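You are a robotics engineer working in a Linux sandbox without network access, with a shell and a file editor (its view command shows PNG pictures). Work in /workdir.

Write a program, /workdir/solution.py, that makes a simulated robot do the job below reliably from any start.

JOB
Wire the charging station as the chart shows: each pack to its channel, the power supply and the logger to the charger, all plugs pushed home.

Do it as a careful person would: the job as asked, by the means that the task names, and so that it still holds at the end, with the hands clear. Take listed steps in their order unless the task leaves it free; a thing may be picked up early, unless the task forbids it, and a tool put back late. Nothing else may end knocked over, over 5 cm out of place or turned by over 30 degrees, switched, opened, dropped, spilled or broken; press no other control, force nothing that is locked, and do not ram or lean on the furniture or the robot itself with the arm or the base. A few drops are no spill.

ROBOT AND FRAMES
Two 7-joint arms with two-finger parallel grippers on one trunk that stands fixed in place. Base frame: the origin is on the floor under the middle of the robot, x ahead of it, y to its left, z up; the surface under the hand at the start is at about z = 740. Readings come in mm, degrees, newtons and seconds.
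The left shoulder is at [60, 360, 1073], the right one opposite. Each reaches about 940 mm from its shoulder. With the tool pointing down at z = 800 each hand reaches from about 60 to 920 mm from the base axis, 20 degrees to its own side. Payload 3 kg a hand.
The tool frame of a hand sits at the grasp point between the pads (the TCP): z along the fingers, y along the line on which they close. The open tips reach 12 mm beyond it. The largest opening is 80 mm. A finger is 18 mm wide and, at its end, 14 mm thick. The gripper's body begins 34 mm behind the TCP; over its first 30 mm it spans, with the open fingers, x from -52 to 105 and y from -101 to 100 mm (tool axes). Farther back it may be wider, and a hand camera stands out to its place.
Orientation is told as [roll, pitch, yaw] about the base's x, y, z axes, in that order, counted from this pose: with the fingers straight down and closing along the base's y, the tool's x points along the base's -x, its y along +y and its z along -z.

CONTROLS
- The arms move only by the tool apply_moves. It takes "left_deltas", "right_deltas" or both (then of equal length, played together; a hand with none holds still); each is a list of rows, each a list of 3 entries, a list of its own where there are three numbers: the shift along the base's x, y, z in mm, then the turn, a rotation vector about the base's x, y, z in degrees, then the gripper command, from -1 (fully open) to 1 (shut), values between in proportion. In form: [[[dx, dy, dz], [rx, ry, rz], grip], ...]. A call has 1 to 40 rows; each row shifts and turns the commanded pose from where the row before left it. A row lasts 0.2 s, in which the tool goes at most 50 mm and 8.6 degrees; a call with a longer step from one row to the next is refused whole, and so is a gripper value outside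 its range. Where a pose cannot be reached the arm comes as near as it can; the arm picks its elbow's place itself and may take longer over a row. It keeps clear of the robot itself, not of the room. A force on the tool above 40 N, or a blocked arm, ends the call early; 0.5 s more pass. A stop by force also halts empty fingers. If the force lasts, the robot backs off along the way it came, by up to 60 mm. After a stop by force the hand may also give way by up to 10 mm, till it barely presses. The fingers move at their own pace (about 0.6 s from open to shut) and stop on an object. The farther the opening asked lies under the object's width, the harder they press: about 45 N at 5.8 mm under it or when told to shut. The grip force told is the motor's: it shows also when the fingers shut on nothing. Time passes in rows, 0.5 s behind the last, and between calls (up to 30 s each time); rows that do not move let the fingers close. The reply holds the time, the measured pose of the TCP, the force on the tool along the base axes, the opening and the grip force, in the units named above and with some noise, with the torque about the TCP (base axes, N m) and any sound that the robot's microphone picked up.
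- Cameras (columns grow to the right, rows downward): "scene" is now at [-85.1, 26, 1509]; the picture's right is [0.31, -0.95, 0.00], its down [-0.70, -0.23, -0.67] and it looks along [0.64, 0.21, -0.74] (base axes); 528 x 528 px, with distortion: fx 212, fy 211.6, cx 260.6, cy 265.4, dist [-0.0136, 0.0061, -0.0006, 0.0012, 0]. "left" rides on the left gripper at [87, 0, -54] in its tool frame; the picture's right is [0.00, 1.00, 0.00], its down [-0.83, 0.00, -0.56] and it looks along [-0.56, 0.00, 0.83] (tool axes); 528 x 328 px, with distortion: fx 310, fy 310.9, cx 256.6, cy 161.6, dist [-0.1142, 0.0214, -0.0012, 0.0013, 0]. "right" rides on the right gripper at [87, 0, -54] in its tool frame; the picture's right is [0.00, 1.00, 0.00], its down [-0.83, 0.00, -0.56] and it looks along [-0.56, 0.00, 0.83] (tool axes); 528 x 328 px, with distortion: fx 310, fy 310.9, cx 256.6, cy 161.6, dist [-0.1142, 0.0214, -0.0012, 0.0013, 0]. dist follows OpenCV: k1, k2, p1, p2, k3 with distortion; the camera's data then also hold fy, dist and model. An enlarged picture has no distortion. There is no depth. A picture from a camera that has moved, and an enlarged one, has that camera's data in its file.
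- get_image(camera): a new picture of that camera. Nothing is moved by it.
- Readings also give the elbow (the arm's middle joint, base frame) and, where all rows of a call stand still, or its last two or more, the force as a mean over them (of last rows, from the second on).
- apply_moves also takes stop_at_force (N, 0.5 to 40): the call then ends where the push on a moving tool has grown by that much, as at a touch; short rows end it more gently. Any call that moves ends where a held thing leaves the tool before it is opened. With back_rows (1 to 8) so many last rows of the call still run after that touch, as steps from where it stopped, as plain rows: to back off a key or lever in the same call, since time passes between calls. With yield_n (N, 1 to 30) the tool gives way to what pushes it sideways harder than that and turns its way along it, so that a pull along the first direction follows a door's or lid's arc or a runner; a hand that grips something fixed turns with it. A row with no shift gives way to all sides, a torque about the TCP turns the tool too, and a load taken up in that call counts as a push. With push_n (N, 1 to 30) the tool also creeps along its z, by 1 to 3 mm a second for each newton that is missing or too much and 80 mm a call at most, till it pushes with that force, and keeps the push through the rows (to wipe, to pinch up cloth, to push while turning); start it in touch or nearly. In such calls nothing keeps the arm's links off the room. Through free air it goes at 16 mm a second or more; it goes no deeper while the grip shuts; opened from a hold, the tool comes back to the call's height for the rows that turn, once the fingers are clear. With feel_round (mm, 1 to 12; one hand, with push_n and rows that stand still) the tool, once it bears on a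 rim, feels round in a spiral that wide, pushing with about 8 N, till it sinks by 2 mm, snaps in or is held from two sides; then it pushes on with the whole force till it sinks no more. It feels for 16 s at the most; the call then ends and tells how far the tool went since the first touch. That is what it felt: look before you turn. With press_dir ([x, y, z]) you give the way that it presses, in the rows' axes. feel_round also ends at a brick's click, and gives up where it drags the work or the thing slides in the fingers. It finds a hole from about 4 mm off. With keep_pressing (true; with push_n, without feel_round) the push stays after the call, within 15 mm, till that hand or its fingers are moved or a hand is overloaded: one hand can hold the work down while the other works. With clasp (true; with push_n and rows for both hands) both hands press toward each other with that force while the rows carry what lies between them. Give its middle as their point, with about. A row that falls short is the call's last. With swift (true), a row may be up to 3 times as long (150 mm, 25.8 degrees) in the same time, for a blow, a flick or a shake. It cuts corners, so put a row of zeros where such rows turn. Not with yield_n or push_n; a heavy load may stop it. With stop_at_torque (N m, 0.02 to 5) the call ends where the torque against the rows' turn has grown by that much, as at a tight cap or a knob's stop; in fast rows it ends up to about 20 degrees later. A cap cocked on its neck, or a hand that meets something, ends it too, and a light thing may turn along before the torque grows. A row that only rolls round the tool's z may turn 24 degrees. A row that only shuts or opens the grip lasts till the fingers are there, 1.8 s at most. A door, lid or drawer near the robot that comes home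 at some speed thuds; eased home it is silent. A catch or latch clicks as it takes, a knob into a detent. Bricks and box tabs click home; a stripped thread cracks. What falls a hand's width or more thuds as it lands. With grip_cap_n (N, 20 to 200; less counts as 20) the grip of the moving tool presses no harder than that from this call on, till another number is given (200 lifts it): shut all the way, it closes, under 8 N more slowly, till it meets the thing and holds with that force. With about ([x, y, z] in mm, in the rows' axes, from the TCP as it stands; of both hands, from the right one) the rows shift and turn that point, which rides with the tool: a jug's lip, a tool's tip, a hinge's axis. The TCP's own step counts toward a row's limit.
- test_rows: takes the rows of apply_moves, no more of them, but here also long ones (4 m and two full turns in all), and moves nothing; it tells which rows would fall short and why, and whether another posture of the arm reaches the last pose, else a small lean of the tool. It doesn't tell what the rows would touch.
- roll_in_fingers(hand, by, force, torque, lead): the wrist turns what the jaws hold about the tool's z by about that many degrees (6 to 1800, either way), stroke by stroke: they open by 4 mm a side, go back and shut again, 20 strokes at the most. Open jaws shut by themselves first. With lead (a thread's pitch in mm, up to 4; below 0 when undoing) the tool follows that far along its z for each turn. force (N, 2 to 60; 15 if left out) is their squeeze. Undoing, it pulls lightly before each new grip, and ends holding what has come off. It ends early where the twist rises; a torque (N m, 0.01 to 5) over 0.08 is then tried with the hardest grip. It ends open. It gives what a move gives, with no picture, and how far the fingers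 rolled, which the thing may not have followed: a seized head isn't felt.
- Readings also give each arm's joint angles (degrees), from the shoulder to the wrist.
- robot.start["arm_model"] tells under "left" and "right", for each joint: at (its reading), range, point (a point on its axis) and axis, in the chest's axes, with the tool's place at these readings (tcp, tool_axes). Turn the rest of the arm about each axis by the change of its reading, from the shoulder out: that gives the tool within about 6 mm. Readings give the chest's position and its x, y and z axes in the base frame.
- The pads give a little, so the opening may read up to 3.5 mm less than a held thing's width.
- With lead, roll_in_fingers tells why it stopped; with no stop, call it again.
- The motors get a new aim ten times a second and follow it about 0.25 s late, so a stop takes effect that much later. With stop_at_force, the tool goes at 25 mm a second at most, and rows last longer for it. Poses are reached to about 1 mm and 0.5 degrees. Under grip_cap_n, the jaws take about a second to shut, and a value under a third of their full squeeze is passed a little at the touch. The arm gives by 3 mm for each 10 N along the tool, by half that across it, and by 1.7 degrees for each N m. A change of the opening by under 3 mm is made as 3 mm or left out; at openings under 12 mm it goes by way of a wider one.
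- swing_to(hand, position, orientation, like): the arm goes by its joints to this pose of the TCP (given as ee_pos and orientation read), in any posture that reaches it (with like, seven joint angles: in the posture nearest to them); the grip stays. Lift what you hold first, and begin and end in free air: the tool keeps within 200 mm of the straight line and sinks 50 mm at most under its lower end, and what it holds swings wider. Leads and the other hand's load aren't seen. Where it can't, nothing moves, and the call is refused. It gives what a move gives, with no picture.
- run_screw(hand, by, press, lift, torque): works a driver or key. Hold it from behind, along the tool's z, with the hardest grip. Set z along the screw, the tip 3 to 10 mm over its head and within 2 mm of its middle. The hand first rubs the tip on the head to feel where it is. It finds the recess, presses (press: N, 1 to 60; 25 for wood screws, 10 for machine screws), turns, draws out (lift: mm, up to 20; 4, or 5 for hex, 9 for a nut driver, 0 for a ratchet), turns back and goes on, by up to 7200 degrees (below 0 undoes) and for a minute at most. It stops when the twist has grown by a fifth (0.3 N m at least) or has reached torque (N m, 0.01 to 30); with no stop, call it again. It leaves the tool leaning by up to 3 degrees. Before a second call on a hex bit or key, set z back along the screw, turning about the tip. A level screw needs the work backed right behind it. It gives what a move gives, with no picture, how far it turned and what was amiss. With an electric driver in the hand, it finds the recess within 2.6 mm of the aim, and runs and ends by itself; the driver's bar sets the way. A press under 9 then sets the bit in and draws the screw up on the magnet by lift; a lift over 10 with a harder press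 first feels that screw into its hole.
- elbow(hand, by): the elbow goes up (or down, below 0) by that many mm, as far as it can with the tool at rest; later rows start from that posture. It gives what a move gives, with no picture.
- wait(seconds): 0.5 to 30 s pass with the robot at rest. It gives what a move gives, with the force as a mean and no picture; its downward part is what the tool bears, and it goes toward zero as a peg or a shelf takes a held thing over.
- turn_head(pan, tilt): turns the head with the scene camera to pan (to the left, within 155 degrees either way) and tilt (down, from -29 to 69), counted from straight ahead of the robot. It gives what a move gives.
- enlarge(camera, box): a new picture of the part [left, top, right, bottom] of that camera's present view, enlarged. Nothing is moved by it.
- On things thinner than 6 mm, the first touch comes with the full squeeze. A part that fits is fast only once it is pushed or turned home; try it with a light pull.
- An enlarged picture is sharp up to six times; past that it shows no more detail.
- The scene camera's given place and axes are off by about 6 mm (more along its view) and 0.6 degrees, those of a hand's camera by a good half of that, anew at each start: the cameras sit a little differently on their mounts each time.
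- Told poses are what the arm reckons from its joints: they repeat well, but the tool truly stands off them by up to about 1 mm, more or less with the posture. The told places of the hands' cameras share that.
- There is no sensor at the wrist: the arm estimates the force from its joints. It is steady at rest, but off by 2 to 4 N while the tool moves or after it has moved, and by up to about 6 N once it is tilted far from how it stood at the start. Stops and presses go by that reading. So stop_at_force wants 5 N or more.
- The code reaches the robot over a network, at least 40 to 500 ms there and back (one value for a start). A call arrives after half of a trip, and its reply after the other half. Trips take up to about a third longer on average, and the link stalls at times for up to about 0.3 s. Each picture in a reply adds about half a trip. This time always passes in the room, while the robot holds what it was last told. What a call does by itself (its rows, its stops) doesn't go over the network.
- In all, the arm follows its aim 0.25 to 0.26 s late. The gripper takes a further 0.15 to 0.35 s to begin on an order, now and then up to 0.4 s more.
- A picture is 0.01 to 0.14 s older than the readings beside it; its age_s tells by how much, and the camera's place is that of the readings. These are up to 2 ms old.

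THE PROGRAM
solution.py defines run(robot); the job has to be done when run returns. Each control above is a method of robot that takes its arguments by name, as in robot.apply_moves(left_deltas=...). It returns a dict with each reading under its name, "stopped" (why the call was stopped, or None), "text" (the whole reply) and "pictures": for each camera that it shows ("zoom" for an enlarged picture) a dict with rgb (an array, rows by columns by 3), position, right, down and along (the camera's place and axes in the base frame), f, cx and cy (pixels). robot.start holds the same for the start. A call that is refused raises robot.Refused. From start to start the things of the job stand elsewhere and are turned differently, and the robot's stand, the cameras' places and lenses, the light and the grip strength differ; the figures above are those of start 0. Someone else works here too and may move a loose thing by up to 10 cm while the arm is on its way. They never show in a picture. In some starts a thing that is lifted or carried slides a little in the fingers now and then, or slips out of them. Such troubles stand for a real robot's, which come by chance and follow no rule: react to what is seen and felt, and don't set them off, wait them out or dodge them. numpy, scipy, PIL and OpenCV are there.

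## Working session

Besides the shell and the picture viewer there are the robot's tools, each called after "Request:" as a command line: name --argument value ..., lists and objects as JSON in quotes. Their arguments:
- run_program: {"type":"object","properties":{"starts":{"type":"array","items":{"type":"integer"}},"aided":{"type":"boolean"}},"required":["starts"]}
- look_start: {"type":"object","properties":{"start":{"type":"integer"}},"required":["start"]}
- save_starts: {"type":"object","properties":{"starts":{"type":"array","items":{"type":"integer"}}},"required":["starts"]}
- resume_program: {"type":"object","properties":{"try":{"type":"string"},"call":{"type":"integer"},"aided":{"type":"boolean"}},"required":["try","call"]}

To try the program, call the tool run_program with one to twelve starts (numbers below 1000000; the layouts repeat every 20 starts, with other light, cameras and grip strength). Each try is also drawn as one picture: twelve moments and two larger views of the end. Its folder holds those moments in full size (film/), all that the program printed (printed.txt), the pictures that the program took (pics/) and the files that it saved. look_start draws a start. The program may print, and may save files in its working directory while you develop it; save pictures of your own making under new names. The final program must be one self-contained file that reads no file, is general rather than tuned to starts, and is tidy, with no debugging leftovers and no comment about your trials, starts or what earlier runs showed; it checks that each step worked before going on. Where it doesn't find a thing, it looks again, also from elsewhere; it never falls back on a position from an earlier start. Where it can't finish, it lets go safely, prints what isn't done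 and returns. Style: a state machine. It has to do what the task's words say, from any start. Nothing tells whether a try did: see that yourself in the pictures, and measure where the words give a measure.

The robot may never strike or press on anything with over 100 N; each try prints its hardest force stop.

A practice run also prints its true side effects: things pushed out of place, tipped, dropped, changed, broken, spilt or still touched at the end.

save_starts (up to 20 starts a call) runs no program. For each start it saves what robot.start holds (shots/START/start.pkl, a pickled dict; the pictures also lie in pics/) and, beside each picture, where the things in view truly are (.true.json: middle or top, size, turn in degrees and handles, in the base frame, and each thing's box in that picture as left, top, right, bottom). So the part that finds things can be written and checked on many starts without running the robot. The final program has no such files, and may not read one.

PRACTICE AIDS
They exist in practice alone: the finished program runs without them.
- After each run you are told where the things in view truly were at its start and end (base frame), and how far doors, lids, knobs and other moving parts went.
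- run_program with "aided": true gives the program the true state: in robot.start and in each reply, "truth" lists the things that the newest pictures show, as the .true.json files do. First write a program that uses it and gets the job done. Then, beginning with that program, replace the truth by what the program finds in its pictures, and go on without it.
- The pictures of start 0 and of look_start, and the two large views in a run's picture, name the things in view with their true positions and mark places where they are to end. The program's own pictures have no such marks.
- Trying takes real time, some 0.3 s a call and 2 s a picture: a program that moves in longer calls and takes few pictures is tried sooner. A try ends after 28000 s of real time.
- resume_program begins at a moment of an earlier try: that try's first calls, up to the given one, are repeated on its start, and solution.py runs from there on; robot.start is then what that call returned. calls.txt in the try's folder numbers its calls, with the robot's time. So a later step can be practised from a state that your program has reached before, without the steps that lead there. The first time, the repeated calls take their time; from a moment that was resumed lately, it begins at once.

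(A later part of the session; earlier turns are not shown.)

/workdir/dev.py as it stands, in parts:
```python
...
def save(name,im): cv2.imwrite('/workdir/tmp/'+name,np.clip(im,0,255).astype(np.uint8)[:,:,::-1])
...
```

Request:
run_program --starts '[140,142,143,144,145,146,148,150,151,152,153,154]'

```text
start 140: the program ran to its end; ended at 931 s after 480 calls; force stops 0; side effects: none; picture: runs/035_start140/film.png
truly, at the start (base frame, mm): black power lead middle [603.0, 141.0, 743.0]; black power plug middle [709.0, 198.0, 746.0], turned -67.0 degrees; black power plug middle [728.0, 154.0, 746.0], turned -67.0 degrees; red charging lead middle [580.0, 466.0, 743.0]; yellow charging plug middle [687.0, 526.0, 746.0], turned -72.0 degrees; yellow charging plug middle [702.0, 480.0, 746.0], turned -72.0 degrees; red charging lead middle [608.0, 318.0, 743.0]; yellow charging plug middle [690.0, 409.0, 746.0], turned -53.0 degrees; yellow charging plug middle [719.0, 370.0, 746.0], turned -53.0 degrees; red charging lead middle [532.0, 33.0, 743.0]; yellow charging plug middle [655.0, 35.0, 746.0], turned -99.0 degrees; yellow charging plug middle [646.0, -12.0, 746.0], turned -98.0 degrees; red charging lead middle [600.0, -63.0, 743.0]; yellow charging plug middle [719.0, -34.0, 746.0], turned -88.0 degrees; yellow charging plug middle [721.0, -82.0, 746.0], turned -88.0 degrees; white data lead middle [569.0, 63.0, 744.0]
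truly, at the end (base frame, mm): black power lead middle [631.0, 376.0, 756.0]; black power plug middle [742.0, 275.0, 772.0], turned -90.0 degrees; red charging lead middle [633.0, 309.0, 759.0]; yellow charging plug middle [741.0, 195.0, 772.0], turned -90.0 degrees; red charging lead middle [624.0, 288.0, 754.0]; yellow charging plug middle [741.0, 235.0, 772.0], turned -90.0 degrees; red charging lead middle [633.0, 31.0, 761.0]; yellow charging plug middle [741.0, 115.0, 772.0], turned -90.0 degrees; yellow charging plug middle [741.0, 10.0, 772.0], turned -90.0 degrees; red charging lead middle [635.0, 35.0, 759.0]; yellow charging plug middle [741.0, 155.0, 772.0], turned -90.0 degrees; yellow charging plug middle [741.0, -50.0, 772.0], turned -90.0 degrees; white data lead middle [634.0, -10.0, 758.0]; white data plug middle [742.0, 75.0, 772.0], turned -90.0 degrees; white data plug middle [741.0, -120.0, 772.0], turned -90.0 degrees; teal mailer left front ear middle [487.0, -431.0, 741.0], turned to -0.0 degrees (shut 90.0, open 0.0)
truly, parts that move: teal mailer left front ear turns from 90 (shut) to 0 (open) degrees: -0 at the start, -0 to -0 on the way, -0 at the end; teal mailer front wall turns from 90 (shut) to 0 (open) degrees: 0 at the start, 0 to 0 on the way, 0 at the end; teal mailer left inner wall turns from 90 (shut) to 0 (open) degrees: 0 at the start, 0 to 0 on the way, 0 at the end; teal mailer left outer wall turns from 90 (shut) to 0 (open) degrees: -0 at the start, -0 to -0 on the way, -0 at the end; teal mailer left wall top turns from 90 (shut) to 0 (open) degrees: 0 at the start, 0 to 0 on the way, 0 at the end
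The chart gives channels 1 to 4 to: purple, orange, blue, green
PINCH: the fingers did not get a clean hold of the yellow lead
TAKE: something is in the way of the white plug
All twelve plugs are home.

start 142: the program ran to its end; ended at 704 s after 343 calls; force stops 0; side effects: none; picture: runs/035_start142/film.png
truly, at the start (base frame, mm): black power lead middle [470.0, 127.0, 743.0]; black power plug middle [573.0, 195.0, 746.0], turned -68.0 degrees; black power plug middle [591.0, 150.0, 746.0], turned -68.0 degrees; red charging lead middle [483.0, 373.0, 743.0]; yellow charging plug middle [604.0, 396.0, 746.0], turned -91.0 degrees; yellow charging plug middle [603.0, 348.0, 746.0], turned -91.0 degrees; red charging lead middle [521.0, 250.0, 743.0]; yellow charging plug middle [630.0, 306.0, 746.0], turned -74.0 degrees; yellow charging plug middle [644.0, 260.0, 746.0], turned -74.0 degrees; red charging lead middle [452.0, -8.0, 745.0]; yellow charging plug middle [578.0, -3.0, 746.0], turned -98.0 degrees; yellow charging plug middle [565.0, -51.0, 746.0], turned -95.0 degrees; red charging lead middle [508.0, -152.0, 743.0]; yellow charging plug middle [630.0, -133.0, 746.0], turned -92.0 degrees; yellow charging plug middle [628.0, -181.0, 746.0], turned -92.0 degrees; white data lead middle [531.0, -16.0, 743.0]
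truly, at the end (base frame, mm): black power lead middle [580.0, 324.0, 757.0]; black power plug middle [692.0, 225.0, 772.0], turned -90.0 degrees; red charging lead middle [582.0, 247.0, 757.0]; yellow charging plug middle [691.0, 145.0, 772.0], turned -90.0 degrees; red charging lead middle [574.0, 242.0, 754.0]; yellow charging plug middle [691.0, 185.0, 772.0], turned -90.0 degrees; red charging lead middle [583.0, -9.0, 756.0]; yellow charging plug middle [691.0, 105.0, 772.0], turned -90.0 degrees; yellow charging plug middle [691.0, -100.0, 772.0], turned -90.0 degrees; red charging lead middle [573.0, 15.0, 757.0]; yellow charging plug middle [691.0, 65.0, 772.0], turned -90.0 degrees; yellow charging plug middle [691.0, -40.0, 772.0], turned -90.0 degrees; white data lead middle [588.0, -55.0, 756.0]; white data plug middle [691.0, 25.0, 772.0], turned -90.0 degrees; white data plug middle [692.0, -170.0, 772.0], turned -90.0 degrees; teal mailer left front ear middle [437.0, -481.0, 741.0], turned to -0.0 degrees (shut 90.0, open 0.0)
truly, parts that move: teal mailer left front ear turns from 90 (shut) to 0 (open) degrees: -0 at the start, -0 to -0 on the way, -0 at the end
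The chart gives channels 1 to 4 to: purple, orange, blue, green
All twelve plugs are home.

start 143: the program ran to its end; ended at 795 s after 354 calls; force stops 1, the hardest at 40 N; side effects: none; picture: runs/035_start143/film.png
truly, at the start (base frame, mm): black power lead middle [589.0, 189.0, 743.0]; black power plug middle [701.0, 244.0, 746.0], turned -80.0 degrees; black power plug middle [709.0, 197.0, 746.0], turned -80.0 degrees; red charging lead middle [527.0, 465.0, 743.0]; yellow charging plug middle [649.0, 448.0, 746.0], turned -109.0 degrees; yellow charging plug middle [633.0, 403.0, 746.0], turned -109.0 degrees; red charging lead middle [502.0, 262.0, 743.0]; yellow charging plug middle [624.0, 280.0, 746.0], turned -93.0 degrees; yellow charging plug middle [621.0, 232.0, 746.0], turned -93.0 degrees; red charging lead middle [489.0, -50.0, 743.0]; yellow charging plug middle [604.0, -8.0, 746.0], turned -81.0 degrees; yellow charging plug middle [611.0, -55.0, 746.0], turned -81.0 degrees; red charging lead middle [587.0, -102.0, 743.0]; yellow charging plug middle [713.0, -107.0, 746.0], turned -119.0 degrees; yellow charging plug middle [689.0, -149.0, 746.0], turned -119.0 degrees; white data lead middle [520.0, 73.0, 743.0]
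truly, at the end (base frame, mm): black power lead middle [638.0, 306.0, 757.0]; black power plug middle [742.0, 420.0, 772.0], turned -90.0 degrees; black power plug middle [742.0, 225.0, 772.0], turned -90.0 degrees; red charging lead middle [623.0, 235.0, 756.0]; yellow charging plug middle [741.0, 290.0, 772.0], turned -90.0 degrees; yellow charging plug middle [741.0, 185.0, 772.0], turned -90.0 degrees; red charging lead middle [634.0, 260.0, 756.0]; yellow charging plug middle [741.0, 350.0, 772.0], turned -90.0 degrees; yellow charging plug middle [741.0, 145.0, 772.0], turned -90.0 degrees; red charging lead middle [623.0, 14.0, 754.0]; yellow charging plug middle [741.0, 65.0, 772.0], turned -90.0 degrees; yellow charging plug middle [741.0, -40.0, 772.0], turned -90.0 degrees; red charging lead middle [634.0, -11.0, 757.0]; yellow charging plug middle [741.0, 105.0, 772.0], turned -90.0 degrees; yellow charging plug middle [741.0, -100.0, 772.0], turned -90.0 degrees; white data lead middle [631.0, -74.0, 756.0]
The chart gives channels 1 to 4 to: purple, orange, blue, green
TAKE: something is in the way of the yellow plug
All twelve plugs are home.

start 144: the program ran to its end; ended at 666 s after 347 calls; force stops 0; side effects: none; picture: runs/035_start144/film.png
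truly, at the start (base frame, mm): black power lead middle [481.0, 204.0, 743.0]; black power plug middle [597.0, 165.0, 746.0], turned -114.0 degrees; black power plug middle [575.0, 122.0, 746.0], turned -117.0 degrees; red charging lead middle [507.0, 438.0, 743.0]; yellow charging plug middle [630.0, 443.0, 746.0], turned -99.0 degrees; yellow charging plug middle [623.0, 396.0, 746.0], turned -99.0 degrees; red charging lead middle [548.0, 221.0, 744.0]; yellow charging plug middle [651.0, 288.0, 746.0], turned -69.0 degrees; yellow charging plug middle [667.0, 243.0, 746.0], turned -67.0 degrees; red charging lead middle [548.0, -15.0, 743.0]; yellow charging plug middle [671.0, -15.0, 746.0], turned -101.0 degrees; yellow charging plug middle [661.0, -62.0, 746.0], turned -101.0 degrees; red charging lead middle [445.0, -174.0, 743.0]; yellow charging plug middle [552.0, -115.0, 746.0], turned -72.0 degrees; yellow charging plug middle [567.0, -160.0, 746.0], turned -72.0 degrees; white data lead middle [516.0, 117.0, 743.0]
truly, at the end (base frame, mm): black power lead middle [584.0, 307.0, 754.0]; black power plug middle [692.0, 420.0, 772.0], turned -90.0 degrees; black power plug middle [692.0, 225.0, 772.0], turned -90.0 degrees; red charging lead middle [588.0, 261.0, 758.0]; yellow charging plug middle [691.0, 350.0, 772.0], turned -90.0 degrees; yellow charging plug middle [691.0, 145.0, 772.0], turned -90.0 degrees; red charging lead middle [578.0, 258.0, 754.0]; yellow charging plug middle [691.0, 290.0, 771.0], turned -90.0 degrees; yellow charging plug middle [691.0, 185.0, 772.0], turned -90.0 degrees; red charging lead middle [586.0, -11.0, 756.0]; yellow charging plug middle [691.0, 105.0, 772.0], turned -90.0 degrees; yellow charging plug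 middle [691.0, -100.0, 772.0], turned -90.0 degrees; red charging lead middle [573.0, 16.0, 758.0]; yellow charging plug middle [691.0, 65.0, 772.0], turned -90.0 degrees; yellow charging plug middle [691.0, -40.0, 772.0], turned -90.0 degrees; white data lead middle [583.0, -56.0, 756.0]
The chart gives channels 1 to 4 to: purple, orange, blue, green
All twelve plugs are home.

start 145: the program ran to its end; ended at 906 s after 450 calls; force stops 0; side effects: none; picture: runs/035_start145/film.png
truly, at the start (base frame, mm): black power lead middle [366.0, 95.0, 743.0]; black power plug middle [486.0, 126.0, 746.0], turned -89.0 degrees; black power plug middle [487.0, 81.0, 746.0], turned -88.0 degrees; red charging lead middle [364.0, 317.0, 743.0]; yellow charging plug middle [458.0, 397.0, 746.0], turned -61.0 degrees; yellow charging plug middle [481.0, 355.0, 746.0], turned -61.0 degrees; red charging lead middle [458.0, 200.0, 743.0]; yellow charging plug middle [560.0, 268.0, 746.0], turned -67.0 degrees; yellow charging plug middle [578.0, 223.0, 746.0], turned -67.0 degrees; red charging lead middle [358.0, -22.0, 743.0]; yellow charging plug middle [481.0, -25.0, 746.0], turned -102.0 degrees; yellow charging plug middle [471.0, -72.0, 746.0], turned -102.0 degrees; red charging lead middle [455.0, -119.0, 743.0]; yellow charging plug middle [577.0, -133.0, 746.0], turned -107.0 degrees; yellow charging plug middle [562.0, -178.0, 746.0], turned -107.0 degrees; white data lead middle [449.0, 75.0, 743.0]
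truly, at the end (base frame, mm): black power lead middle [480.0, 321.0, 758.0]; red charging lead middle [482.0, 246.0, 757.0]; yellow charging plug middle [591.0, 350.0, 772.0], turned -90.0 degrees; yellow charging plug middle [591.0, 145.0, 772.0], turned -90.0 degrees; red charging lead middle [474.0, 241.0, 754.0]; yellow charging plug middle [591.0, 290.0, 772.0], turned -90.0 degrees; yellow charging plug middle [591.0, 185.0, 772.0], turned -90.0 degrees; red charging lead middle [475.0, 2.0, 756.0]; yellow charging plug middle [591.0, 65.0, 772.0], turned -90.0 degrees; yellow charging plug middle [591.0, -40.0, 772.0], turned -90.0 degrees; red charging lead middle [482.0, 1.0, 759.0]; yellow charging plug middle [591.0, 105.0, 772.0], turned -90.0 degrees; yellow charging plug middle [591.0, -100.0, 772.0], turned -90.0 degrees; white data lead middle [487.0, -51.0, 756.0]; white data plug middle [591.0, 25.0, 772.0], turned -90.0 degrees; white data plug middle [591.0, -170.0, 772.0], turned -90.0 degrees
The chart gives channels 1 to 4 to: purple, orange, blue, green
All twelve plugs are home.

start 146: the program ran to its end; ended at 724 s after 366 calls; force stops 0; side effects: none; picture: runs/035_start146/film.png
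truly, at the start (base frame, mm): black power lead middle [504.0, 250.0, 749.0]; black power plug middle [620.0, 282.0, 746.0], turned -87.0 degrees; black power plug middle [622.0, 233.0, 746.0], turned -88.0 degrees; red charging lead middle [435.0, 344.0, 744.0]; yellow charging plug middle [531.0, 420.0, 746.0], turned -62.0 degrees; yellow charging plug middle [554.0, 377.0, 746.0], turned -65.0 degrees; red charging lead middle [439.0, 274.0, 743.0]; yellow charging plug middle [559.0, 281.0, 746.0], turned -97.0 degrees; yellow charging plug middle [557.0, 236.0, 746.0], turned -97.0 degrees; red charging lead middle [514.0, -68.0, 744.0]; yellow charging plug middle [612.0, 4.0, 746.0], turned -68.0 degrees; yellow charging plug middle [630.0, -40.0, 746.0], turned -68.0 degrees; red charging lead middle [414.0, -32.0, 743.0]; yellow charging plug middle [536.0, -41.0, 746.0], turned -106.0 degrees; yellow charging plug middle [524.0, -87.0, 746.0], turned -106.0 degrees; white data lead middle [439.0, 130.0, 743.0]
truly, at the end (base frame, mm): black power lead middle [542.0, 302.0, 761.0]; black power plug middle [642.0, 225.0, 772.0], turned -90.0 degrees; red charging lead middle [532.0, 246.0, 757.0]; yellow charging plug middle [641.0, 350.0, 772.0], turned -90.0 degrees; yellow charging plug middle [641.0, 145.0, 772.0], turned -90.0 degrees; red charging lead middle [526.0, 255.0, 755.0]; yellow charging plug middle [641.0, 290.0, 772.0], turned -90.0 degrees; yellow charging plug middle [641.0, 185.0, 772.0], turned -90.0 degrees; red charging lead middle [528.0, -12.0, 756.0]; yellow charging plug middle [641.0, 65.0, 772.0], turned -90.0 degrees; yellow charging plug middle [641.0, -40.0, 772.0], turned -90.0 degrees; red charging lead middle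 [536.0, -9.0, 756.0]; yellow charging plug middle [641.0, 105.0, 772.0], turned -90.0 degrees; yellow charging plug middle [641.0, -100.0, 772.0], turned -90.0 degrees; white data lead middle [536.0, -51.0, 757.0]; white data plug middle [641.0, 25.0, 772.0], turned -90.0 degrees
The chart gives channels 1 to 4 to: purple, orange, blue, green
All twelve plugs are home.

start 148: the program ran to its end; ended at 793 s after 375 calls; force stops 0; side effects: none; picture: runs/035_start148/film.png
truly, at the start (base frame, mm): black power lead middle [422.0, 186.0, 743.0]; black power plug middle [540.0, 223.0, 746.0], turned -84.0 degrees; black power plug middle [545.0, 176.0, 746.0], turned -84.0 degrees; red charging lead middle [344.0, 403.0, 743.0]; yellow charging plug middle [464.0, 426.0, 746.0], turned -91.0 degrees; yellow charging plug middle [464.0, 378.0, 746.0], turned -91.0 degrees; red charging lead middle [379.0, 322.0, 743.0]; yellow charging plug middle [501.0, 333.0, 746.0], turned -96.0 degrees; yellow charging plug middle [496.0, 285.0, 746.0], turned -96.0 degrees; red charging lead middle [422.0, -81.0, 743.0]; yellow charging plug middle [522.0, -15.0, 746.0], turned -73.0 degrees; yellow charging plug middle [546.0, -59.0, 746.0], turned -69.0 degrees; red charging lead middle [401.0, -142.0, 744.0]; yellow charging plug middle [519.0, -131.0, 746.0], turned -96.0 degrees; yellow charging plug middle [522.0, -159.0, 746.0], turned -88.0 degrees; white data lead middle [354.0, 121.0, 743.0]
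truly, at the end (base frame, mm): black power lead middle [487.0, 313.0, 755.0]; black power plug middle [592.0, 225.0, 772.0], turned -90.0 degrees; red charging lead middle [473.0, 236.0, 756.0]; yellow charging plug middle [591.0, 290.0, 772.0], turned -90.0 degrees; yellow charging plug middle [591.0, 185.0, 772.0], turned -90.0 degrees; red charging lead middle [485.0, 262.0, 756.0]; yellow charging plug middle [591.0, 350.0, 772.0], turned -90.0 degrees; yellow charging plug middle [591.0, 145.0, 772.0], turned -90.0 degrees; red charging lead middle [474.0, 7.0, 754.0]; yellow charging plug middle [591.0, 65.0, 773.0], turned -90.0 degrees; yellow charging plug middle [591.0, -40.0, 772.0], turned -90.0 degrees; red charging lead middle [482.0, 4.0, 757.0]; yellow charging plug middle [591.0, 105.0, 772.0], turned -90.0 degrees; yellow charging plug middle [591.0, -100.0, 772.0], turned -90.0 degrees; white data lead middle [481.0, -73.0, 757.0]; white data plug middle [591.0, 25.0, 772.0], turned -90.0 degrees
The chart gives channels 1 to 4 to: purple, orange, blue, green
GAUGE: the right hand did not get there
All twelve plugs are home.

start 150: the program ran to its end; ended at 1058 s after 509 calls; force stops 0; side effects: none; picture: runs/035_start150/film.png
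truly, at the start (base frame, mm): black power lead middle [490.0, 165.0, 744.0]; black power plug middle [619.0, 167.0, 746.0], turned -99.0 degrees; black power plug middle [599.0, 115.0, 746.0], turned -101.0 degrees; red charging lead middle [485.0, 336.0, 743.0]; yellow charging plug middle [586.0, 405.0, 746.0], turned -67.0 degrees; yellow charging plug middle [605.0, 361.0, 746.0], turned -67.0 degrees; red charging lead middle [554.0, 327.0, 746.0]; yellow charging plug middle [665.0, 370.0, 746.0], turned -79.0 degrees; yellow charging plug middle [674.0, 323.0, 746.0], turned -79.0 degrees; red charging lead middle [444.0, 39.0, 743.0]; yellow charging plug middle [564.0, 62.0, 746.0], turned -90.0 degrees; yellow charging plug middle [564.0, 14.0, 746.0], turned -90.0 degrees; red charging lead middle [555.0, -50.0, 743.0]; yellow charging plug middle [670.0, -6.0, 746.0], turned -80.0 degrees; yellow charging plug middle [678.0, -53.0, 746.0], turned -80.0 degrees; white data lead middle [568.0, 186.0, 743.0]
truly, at the end (base frame, mm): black power lead middle [588.0, 301.0, 755.0]; black power plug middle [692.0, 420.0, 772.0], turned -90.0 degrees; black power plug middle [692.0, 225.0, 772.0], turned -90.0 degrees; red charging lead middle [586.0, 258.0, 757.0]; yellow charging plug middle [691.0, 350.0, 772.0], turned -90.0 degrees; yellow charging plug middle [691.0, 145.0, 772.0], turned -90.0 degrees; red charging lead middle [579.0, 260.0, 756.0]; yellow charging plug middle [691.0, 290.0, 772.0], turned -90.0 degrees; yellow charging plug middle [691.0, 185.0, 772.0], turned -90.0 degrees; red charging lead middle [583.0, 2.0, 757.0]; yellow charging plug middle [691.0, 105.0, 772.0], turned -90.0 degrees; yellow charging plug middle [691.0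, -100.0, 772.0], turned -90.0 degrees; red charging lead middle [577.0, -4.0, 755.0]; yellow charging plug middle [691.0, 65.0, 772.0], turned -90.0 degrees; yellow charging plug middle [691.0, -40.0, 772.0], turned -90.0 degrees; white data lead middle [586.0, -62.0, 755.0]
The chart gives channels 1 to 4 to: purple, orange, blue, green
TAKE: something is in the way of the white plug
All twelve plugs are home.

start 151: the program ran to its end; ended at 778 s after 353 calls; force stops 0; side effects: none; picture: runs/035_start151/film.png
truly, at the start (base frame, mm): black power lead middle [528.0, 183.0, 743.0]; black power plug middle [651.0, 172.0, 746.0], turned -106.0 degrees; black power plug middle [637.0, 126.0, 746.0], turned -106.0 degrees; red charging lead middle [506.0, 436.0, 743.0]; yellow charging plug middle [628.0, 429.0, 746.0], turned -105.0 degrees; yellow charging plug middle [616.0, 382.0, 746.0], turned -105.0 degrees; red charging lead middle [592.0, 267.0, 743.0]; yellow charging plug middle [702.0, 321.0, 746.0], turned -75.0 degrees; yellow charging plug middle [714.0, 275.0, 746.0], turned -75.0 degrees; red charging lead middle [504.0, 54.0, 743.0]; yellow charging plug middle [622.0, 19.0, 746.0], turned -117.0 degrees; yellow charging plug middle [599.0, -24.0, 746.0], turned -118.0 degrees; red charging lead middle [542.0, -102.0, 743.0]; yellow charging plug middle [656.0, -148.0, 746.0], turned -123.0 degrees; yellow charging plug middle [629.0, -188.0, 746.0], turned -123.0 degrees; white data lead middle [608.0, 84.0, 743.0]
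truly, at the end (base frame, mm): black power lead middle [630.0, 322.0, 756.0]; black power plug middle [742.0, 420.0, 772.0], turned -90.0 degrees; black power plug middle [742.0, 225.0, 772.0], turned -90.0 degrees; red charging lead middle [632.0, 247.0, 758.0]; yellow charging plug middle [741.0, 350.0, 772.0], turned -90.0 degrees; yellow charging plug middle [741.0, 145.0, 772.0], turned -90.0 degrees; red charging lead middle [623.0, 238.0, 754.0]; yellow charging plug middle [741.0, 290.0, 772.0], turned -90.0 degrees; yellow charging plug middle [741.0, 185.0, 772.0], turned -90.0 degrees; red charging lead middle [623.0, 10.0, 754.0]; yellow charging plug middle [741.0, 65.0, 772.0], turned -90.0 degrees; yellow charging plug middle [741.0, -40.0, 772.0], turned -90.0 degrees; red charging lead middle [635.0, -8.0, 759.0]; yellow charging plug middle [741.0, 105.0, 772.0], turned -90.0 degrees; yellow charging plug middle [741.0, -100.0, 772.0], turned -90.0 degrees; white data lead middle [635.0, -53.0, 757.0]
The chart gives channels 1 to 4 to: purple, orange, blue, green
All twelve plugs are home.

start 152: the program ran to its end; ended at 768 s after 349 calls; force stops 0; side effects: none; picture: runs/035_start152/film.png
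truly, at the start (base frame, mm): black power lead middle [608.0, 252.0, 743.0]; black power plug middle [731.0, 244.0, 746.0], turned -104.0 degrees; black power plug middle [719.0, 198.0, 746.0], turned -104.0 degrees; red charging lead middle [546.0, 472.0, 743.0]; yellow charging plug middle [662.0, 511.0, 746.0], turned -82.0 degrees; yellow charging plug middle [668.0, 464.0, 746.0], turned -82.0 degrees; red charging lead middle [489.0, 315.0, 743.0]; yellow charging plug middle [607.0, 348.0, 746.0], turned -86.0 degrees; yellow charging plug middle [611.0, 300.0, 746.0], turned -87.0 degrees; red charging lead middle [548.0, -66.0, 743.0]; yellow charging plug middle [640.0, 17.0, 746.0], turned -59.0 degrees; yellow charging plug middle [665.0, -26.0, 746.0], turned -60.0 degrees; red charging lead middle [599.0, 16.0, 743.0]; yellow charging plug middle [716.0, 53.0, 746.0], turned -84.0 degrees; yellow charging plug middle [722.0, 5.0, 746.0], turned -84.0 degrees; white data lead middle [504.0, 152.0, 743.0]
truly, at the end (base frame, mm): black power lead middle [631.0, 369.0, 756.0]; black power plug middle [742.0, 275.0, 772.0], turned -90.0 degrees; red charging lead middle [623.0, 286.0, 758.0]; yellow charging plug middle [741.0, 340.0, 772.0], turned -90.0 degrees; yellow charging plug middle [741.0, 235.0, 773.0], turned -90.0 degrees; red charging lead middle [632.0, 298.0, 755.0]; yellow charging plug middle [741.0, 400.0, 772.0], turned -90.0 degrees; yellow charging plug middle [741.0, 195.0, 772.0], turned -90.0 degrees; red charging lead middle [632.0, 53.0, 757.0]; yellow charging plug middle [741.0, 155.0, 772.0], turned -90.0 degrees; yellow charging plug middle [741.0, -50.0, 772.0], turned -90.0 degrees; red charging lead middle [624.0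, 58.0, 752.0]; yellow charging plug middle [741.0, 115.0, 772.0], turned -90.0 degrees; yellow charging plug middle [741.0, 10.0, 771.0], turned -90.0 degrees; white data lead middle [630.0, -23.0, 757.0]; white data plug middle [741.0, 75.0, 772.0], turned -90.0 degrees
truly, parts that move: teal mailer left front ear turns from 90 (shut) to 0 (open) degrees: -0 at the start, -0 to -0 on the way, -0 at the end
The chart gives channels 1 to 4 to: purple, orange, blue, green
All twelve plugs are home.

start 153: the program ran to its end; ended at 1143 s after 574 calls; force stops 0; side effects: none; picture: runs/035_start153/film.png
truly, at the start (base frame, mm): black power lead middle [458.0, 194.0, 743.0]; black power plug middle [578.0, 226.0, 746.0], turned -86.0 degrees; black power plug middle [581.0, 178.0, 746.0], turned -86.0 degrees; red charging lead middle [405.0, 368.0, 743.0]; yellow charging plug middle [526.0, 394.0, 746.0], turned -89.0 degrees; yellow charging plug middle [526.0, 346.0, 746.0], turned -89.0 degrees; red charging lead middle [468.0, 310.0, 743.0]; yellow charging plug middle [587.0, 337.0, 746.0], turned -89.0 degrees; yellow charging plug middle [589.0, 289.0, 746.0], turned -89.0 degrees; red charging lead middle [413.0, -12.0, 743.0]; yellow charging plug middle [536.0, -24.0, 746.0], turned -107.0 degrees; yellow charging plug middle [522.0, -70.0, 746.0], turned -107.0 degrees; red charging lead middle [471.0, -135.0, 743.0]; yellow charging plug middle [588.0, -98.0, 746.0], turned -84.0 degrees; yellow charging plug middle [593.0, -146.0, 746.0], turned -84.0 degrees; white data lead middle [494.0, 14.0, 743.0]
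truly, at the end (base frame, mm): black power lead middle [539.0, 309.0, 755.0]; black power plug middle [642.0, 225.0, 772.0], turned -90.0 degrees; red charging lead middle [534.0, 255.0, 758.0]; yellow charging plug middle [641.0, 350.0, 772.0], turned -90.0 degrees; yellow charging plug middle [641.0, 145.0, 772.0], turned -90.0 degrees; red charging lead middle [526.0, 253.0, 754.0]; yellow charging plug middle [641.0, 290.0, 772.0], turned -90.0 degrees; yellow charging plug middle [641.0, 185.0, 772.0], turned -90.0 degrees; red charging lead middle [525.0, 7.0, 756.0]; yellow charging plug middle [641.0, 65.0, 772.0], turned -90.0 degrees; yellow charging plug middle [641.0, -40.0, 772.0], turned -90.0 degrees; red charging lead middle [532.0, -2.0, 759.0]; yellow charging plug middle [641.0, 105.0, 772.0], turned -90.0 degrees; yellow charging plug middle [641.0, -100.0, 772.0], turned -90.0 degrees; white data lead middle [552.0, -66.0, 760.0]; white data plug middle [641.0, -170.0, 772.0], turned -90.0 degrees
The chart gives channels 1 to 4 to: purple, orange, blue, green
PINCH: the fingers did not get a clean hold of the black lead
PINCH: the fingers did not get a clean hold of the yellow lead
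APPROACH: the cord of the yellow plug is not where it was
PINCH: the fingers did not get a clean hold of the yellow lead
PINCH: something is in the way of the yellow plug
PINCH: the fingers did not get a clean hold of the yellow lead
APPROACH: the cord of the yellow plug is not where it was
APPROACH: the cord of the yellow plug is not where it was
TAKE: the fingers did not get a clean hold of the yellow lead
TAKE: the fingers did not get a clean hold of the yellow lead
TAKE: the fingers did not get a clean hold of the yellow lead
All twelve plugs are home.

start 154: the program ran to its end; ended at 792 s after 427 calls; force stops 0; side effects: none; picture: runs/035_start154/film.png
truly, at the start (base frame, mm): black power lead middle [477.0, 322.0, 743.0]; black power plug middle [600.0, 319.0, 746.0], turned -103.0 degrees; black power plug middle [590.0, 272.0, 746.0], turned -103.0 degrees; red charging lead middle [493.0, 601.0, 743.0]; yellow charging plug middle [612.0, 570.0, 746.0], turned -116.0 degrees; yellow charging plug middle [591.0, 527.0, 746.0], turned -116.0 degrees; red charging lead middle [491.0, 440.0, 743.0]; yellow charging plug middle [612.0, 456.0, 746.0], turned -94.0 degrees; yellow charging plug middle [609.0, 408.0, 746.0], turned -94.0 degrees; red charging lead middle [476.0, 75.0, 744.0]; yellow charging plug middle [597.0, 76.0, 746.0], turned -103.0 degrees; yellow charging plug middle [591.0, 28.0, 746.0], turned -103.0 degrees; red charging lead middle [382.0, -72.0, 743.0]; yellow charging plug middle [497.0, -29.0, 746.0], turned -81.0 degrees; yellow charging plug middle [505.0, -77.0, 746.0], turned -81.0 degrees; white data lead middle [442.0, 101.0, 743.0]
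truly, at the end (base frame, mm): black power lead middle [531.0, 421.0, 755.0]; black power plug middle [642.0, 520.0, 772.0], turned -90.0 degrees; black power plug middle [642.0, 325.0, 772.0], turned -90.0 degrees; red charging lead middle [523.0, 337.0, 757.0]; yellow charging plug middle [641.0, 390.0, 772.0], turned -90.0 degrees; yellow charging plug middle [641.0, 285.0, 772.0], turned -90.0 degrees; red charging lead middle [532.0, 349.0, 756.0]; yellow charging plug middle [641.0, 245.0, 772.0], turned -90.0 degrees; red charging lead middle [541.0, 88.0, 756.0]; yellow charging plug middle [641.0, 205.0, 772.0], turned -90.0 degrees; yellow charging plug middle [641.0, 0.0, 772.0], turned -90.0 degrees; red charging lead middle [523.0, 115.0, 756.0]; yellow charging plug middle [641.0, 165.0, 772.0], turned -90.0 degrees; yellow charging plug middle [641.0, 60.0, 772.0], turned -90.0 degrees; white data lead middle [533.0, 38.0, 756.0]; white data plug middle [641.0, 125.0, 772.0], turned -90.0 degrees
The chart gives channels 1 to 4 to: purple, orange, blue, green
All twelve plugs are home.
```

```bash
cd /workdir && ls runs/035_start140 && ls runs/035_start140/pics | tail -8 && ls runs/035_start140/pics | head -12 && ls runs/035_start140/film && cat > endview.py <<'E'
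import sys,glob,json,cv2,numpy as np
from PIL import Image
import solution as S
def load(p):
    d=json.load(open(p[:-4]+'.json')); d['rgb']=np.array(Image.open(p).convert('RGB')); return d
rows=[]
for tag in sys.argv[1:]:
    run,st=tag.split('_'); fs=sorted(glob.glob(f'runs/{run}_start{st}/pics/*.png'),key=lambda f:int(f.split('/')[-1].split('_')[0]))
    zs=[f for f in fs if 'zoom' in f and load(f)['position'][2]>1400][-2:]
    ims=[cv2.resize(load(f)['rgb'],(640,640))[120:440] for f in zs]
    im=np.hstack(ims).copy(); cv2.putText(im,tag+' '+zs[0].split('/')[-1],(5,20),0,0.6,(255,255,0),2); rows.append(im)
Image.fromarray(np.vstack(rows)).save('tmp/m.png')
E
python3 endview.py 035_140 035_142 035_143 035_144
```

```text
calls.txt
film
film.png
pics
printed.txt
solution.py
447_zoom.json
447_zoom.png
448_zoom.json
448_zoom.png
533_zoom.json
533_zoom.png
534_zoom.json
534_zoom.png
000_left.json
000_left.png
000_right.json
000_right.png
000_scene.json
000_scene.png
003_scene.json
003_scene.png
004_zoom.json
004_zoom.png
005_zoom.json
005_zoom.png
00_0s.png
01_35s.png
02_76s.png
03_114s.png
04_163s.png
05_236s.png
06_293s.png
07_408s.png
08_570s.png
09_706s.png
10_827s.png
11_931s.png
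```

View /workdir/tmp/m.png

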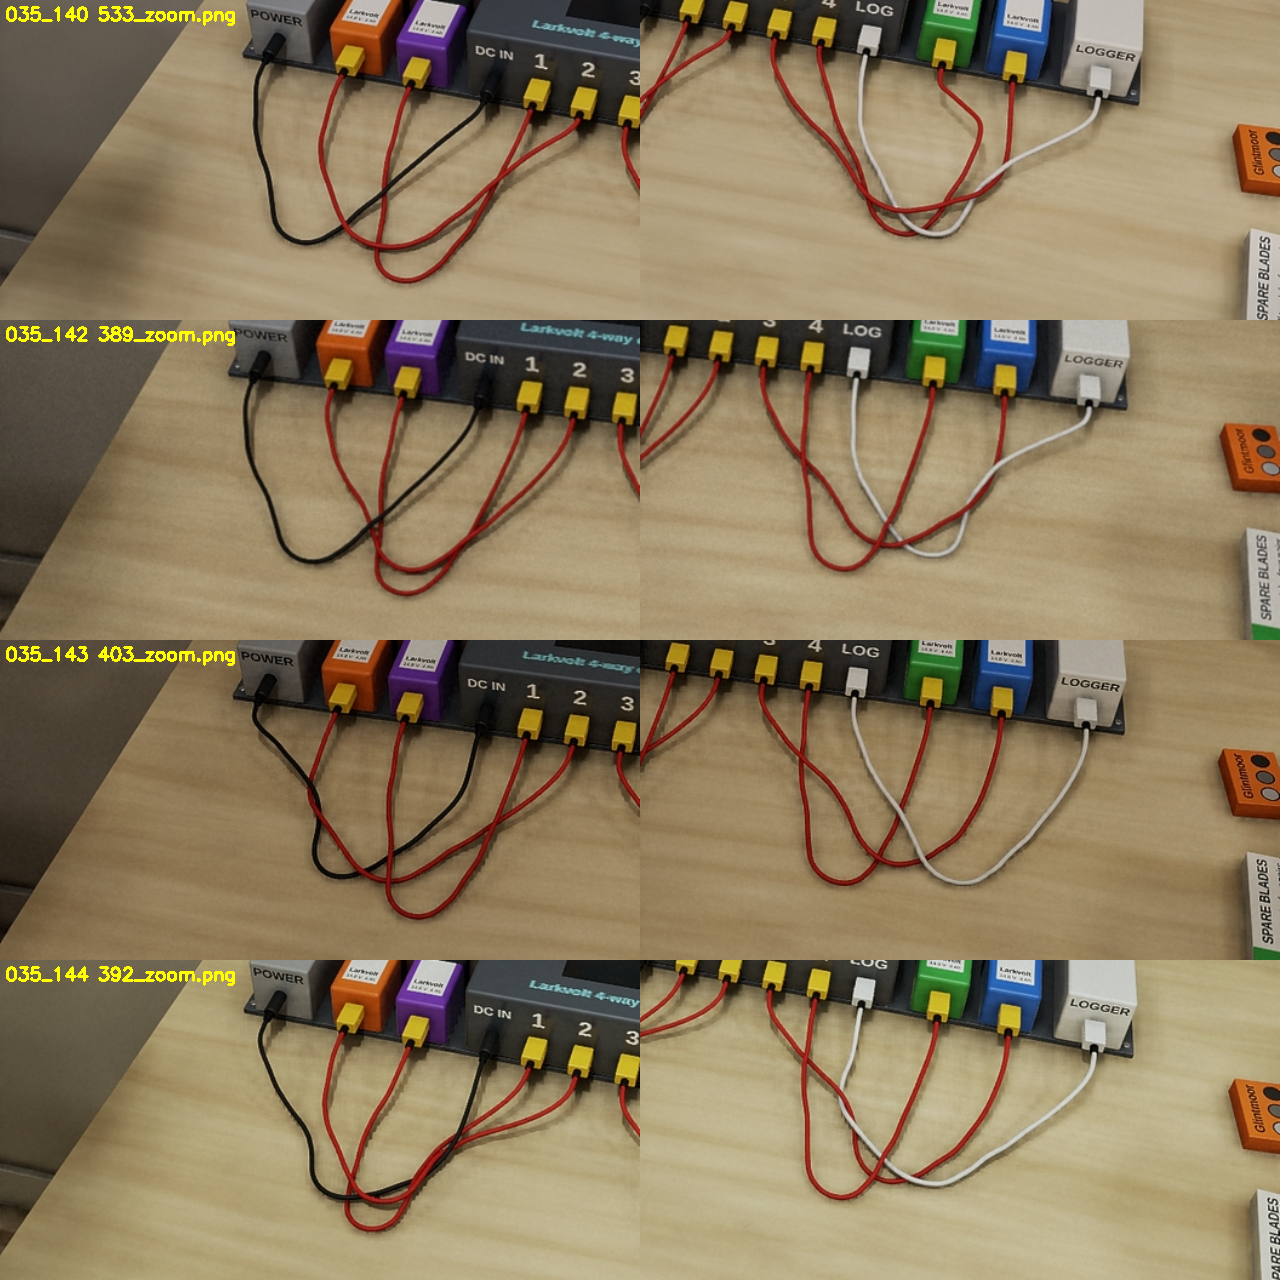

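```bash
cd /workdir && python3 endview.py 035_145 035_146 035_148 035_150 && cp tmp/m.png tmp/m1.png && python3 endview.py 035_151 035_152 035_153 035_154 && cp tmp/m.png tmp/m2.png && ls runs/035_start153/pics | sed -n 7,20p
```

```text
003_scene.json
003_scene.png
004_zoom.json
004_zoom.png
005_zoom.json
005_zoom.png
006_zoom.json
006_zoom.png
007_zoom.json
007_zoom.png
010_zoom.json
010_zoom.png
014_zoom.json
014_zoom.png
```

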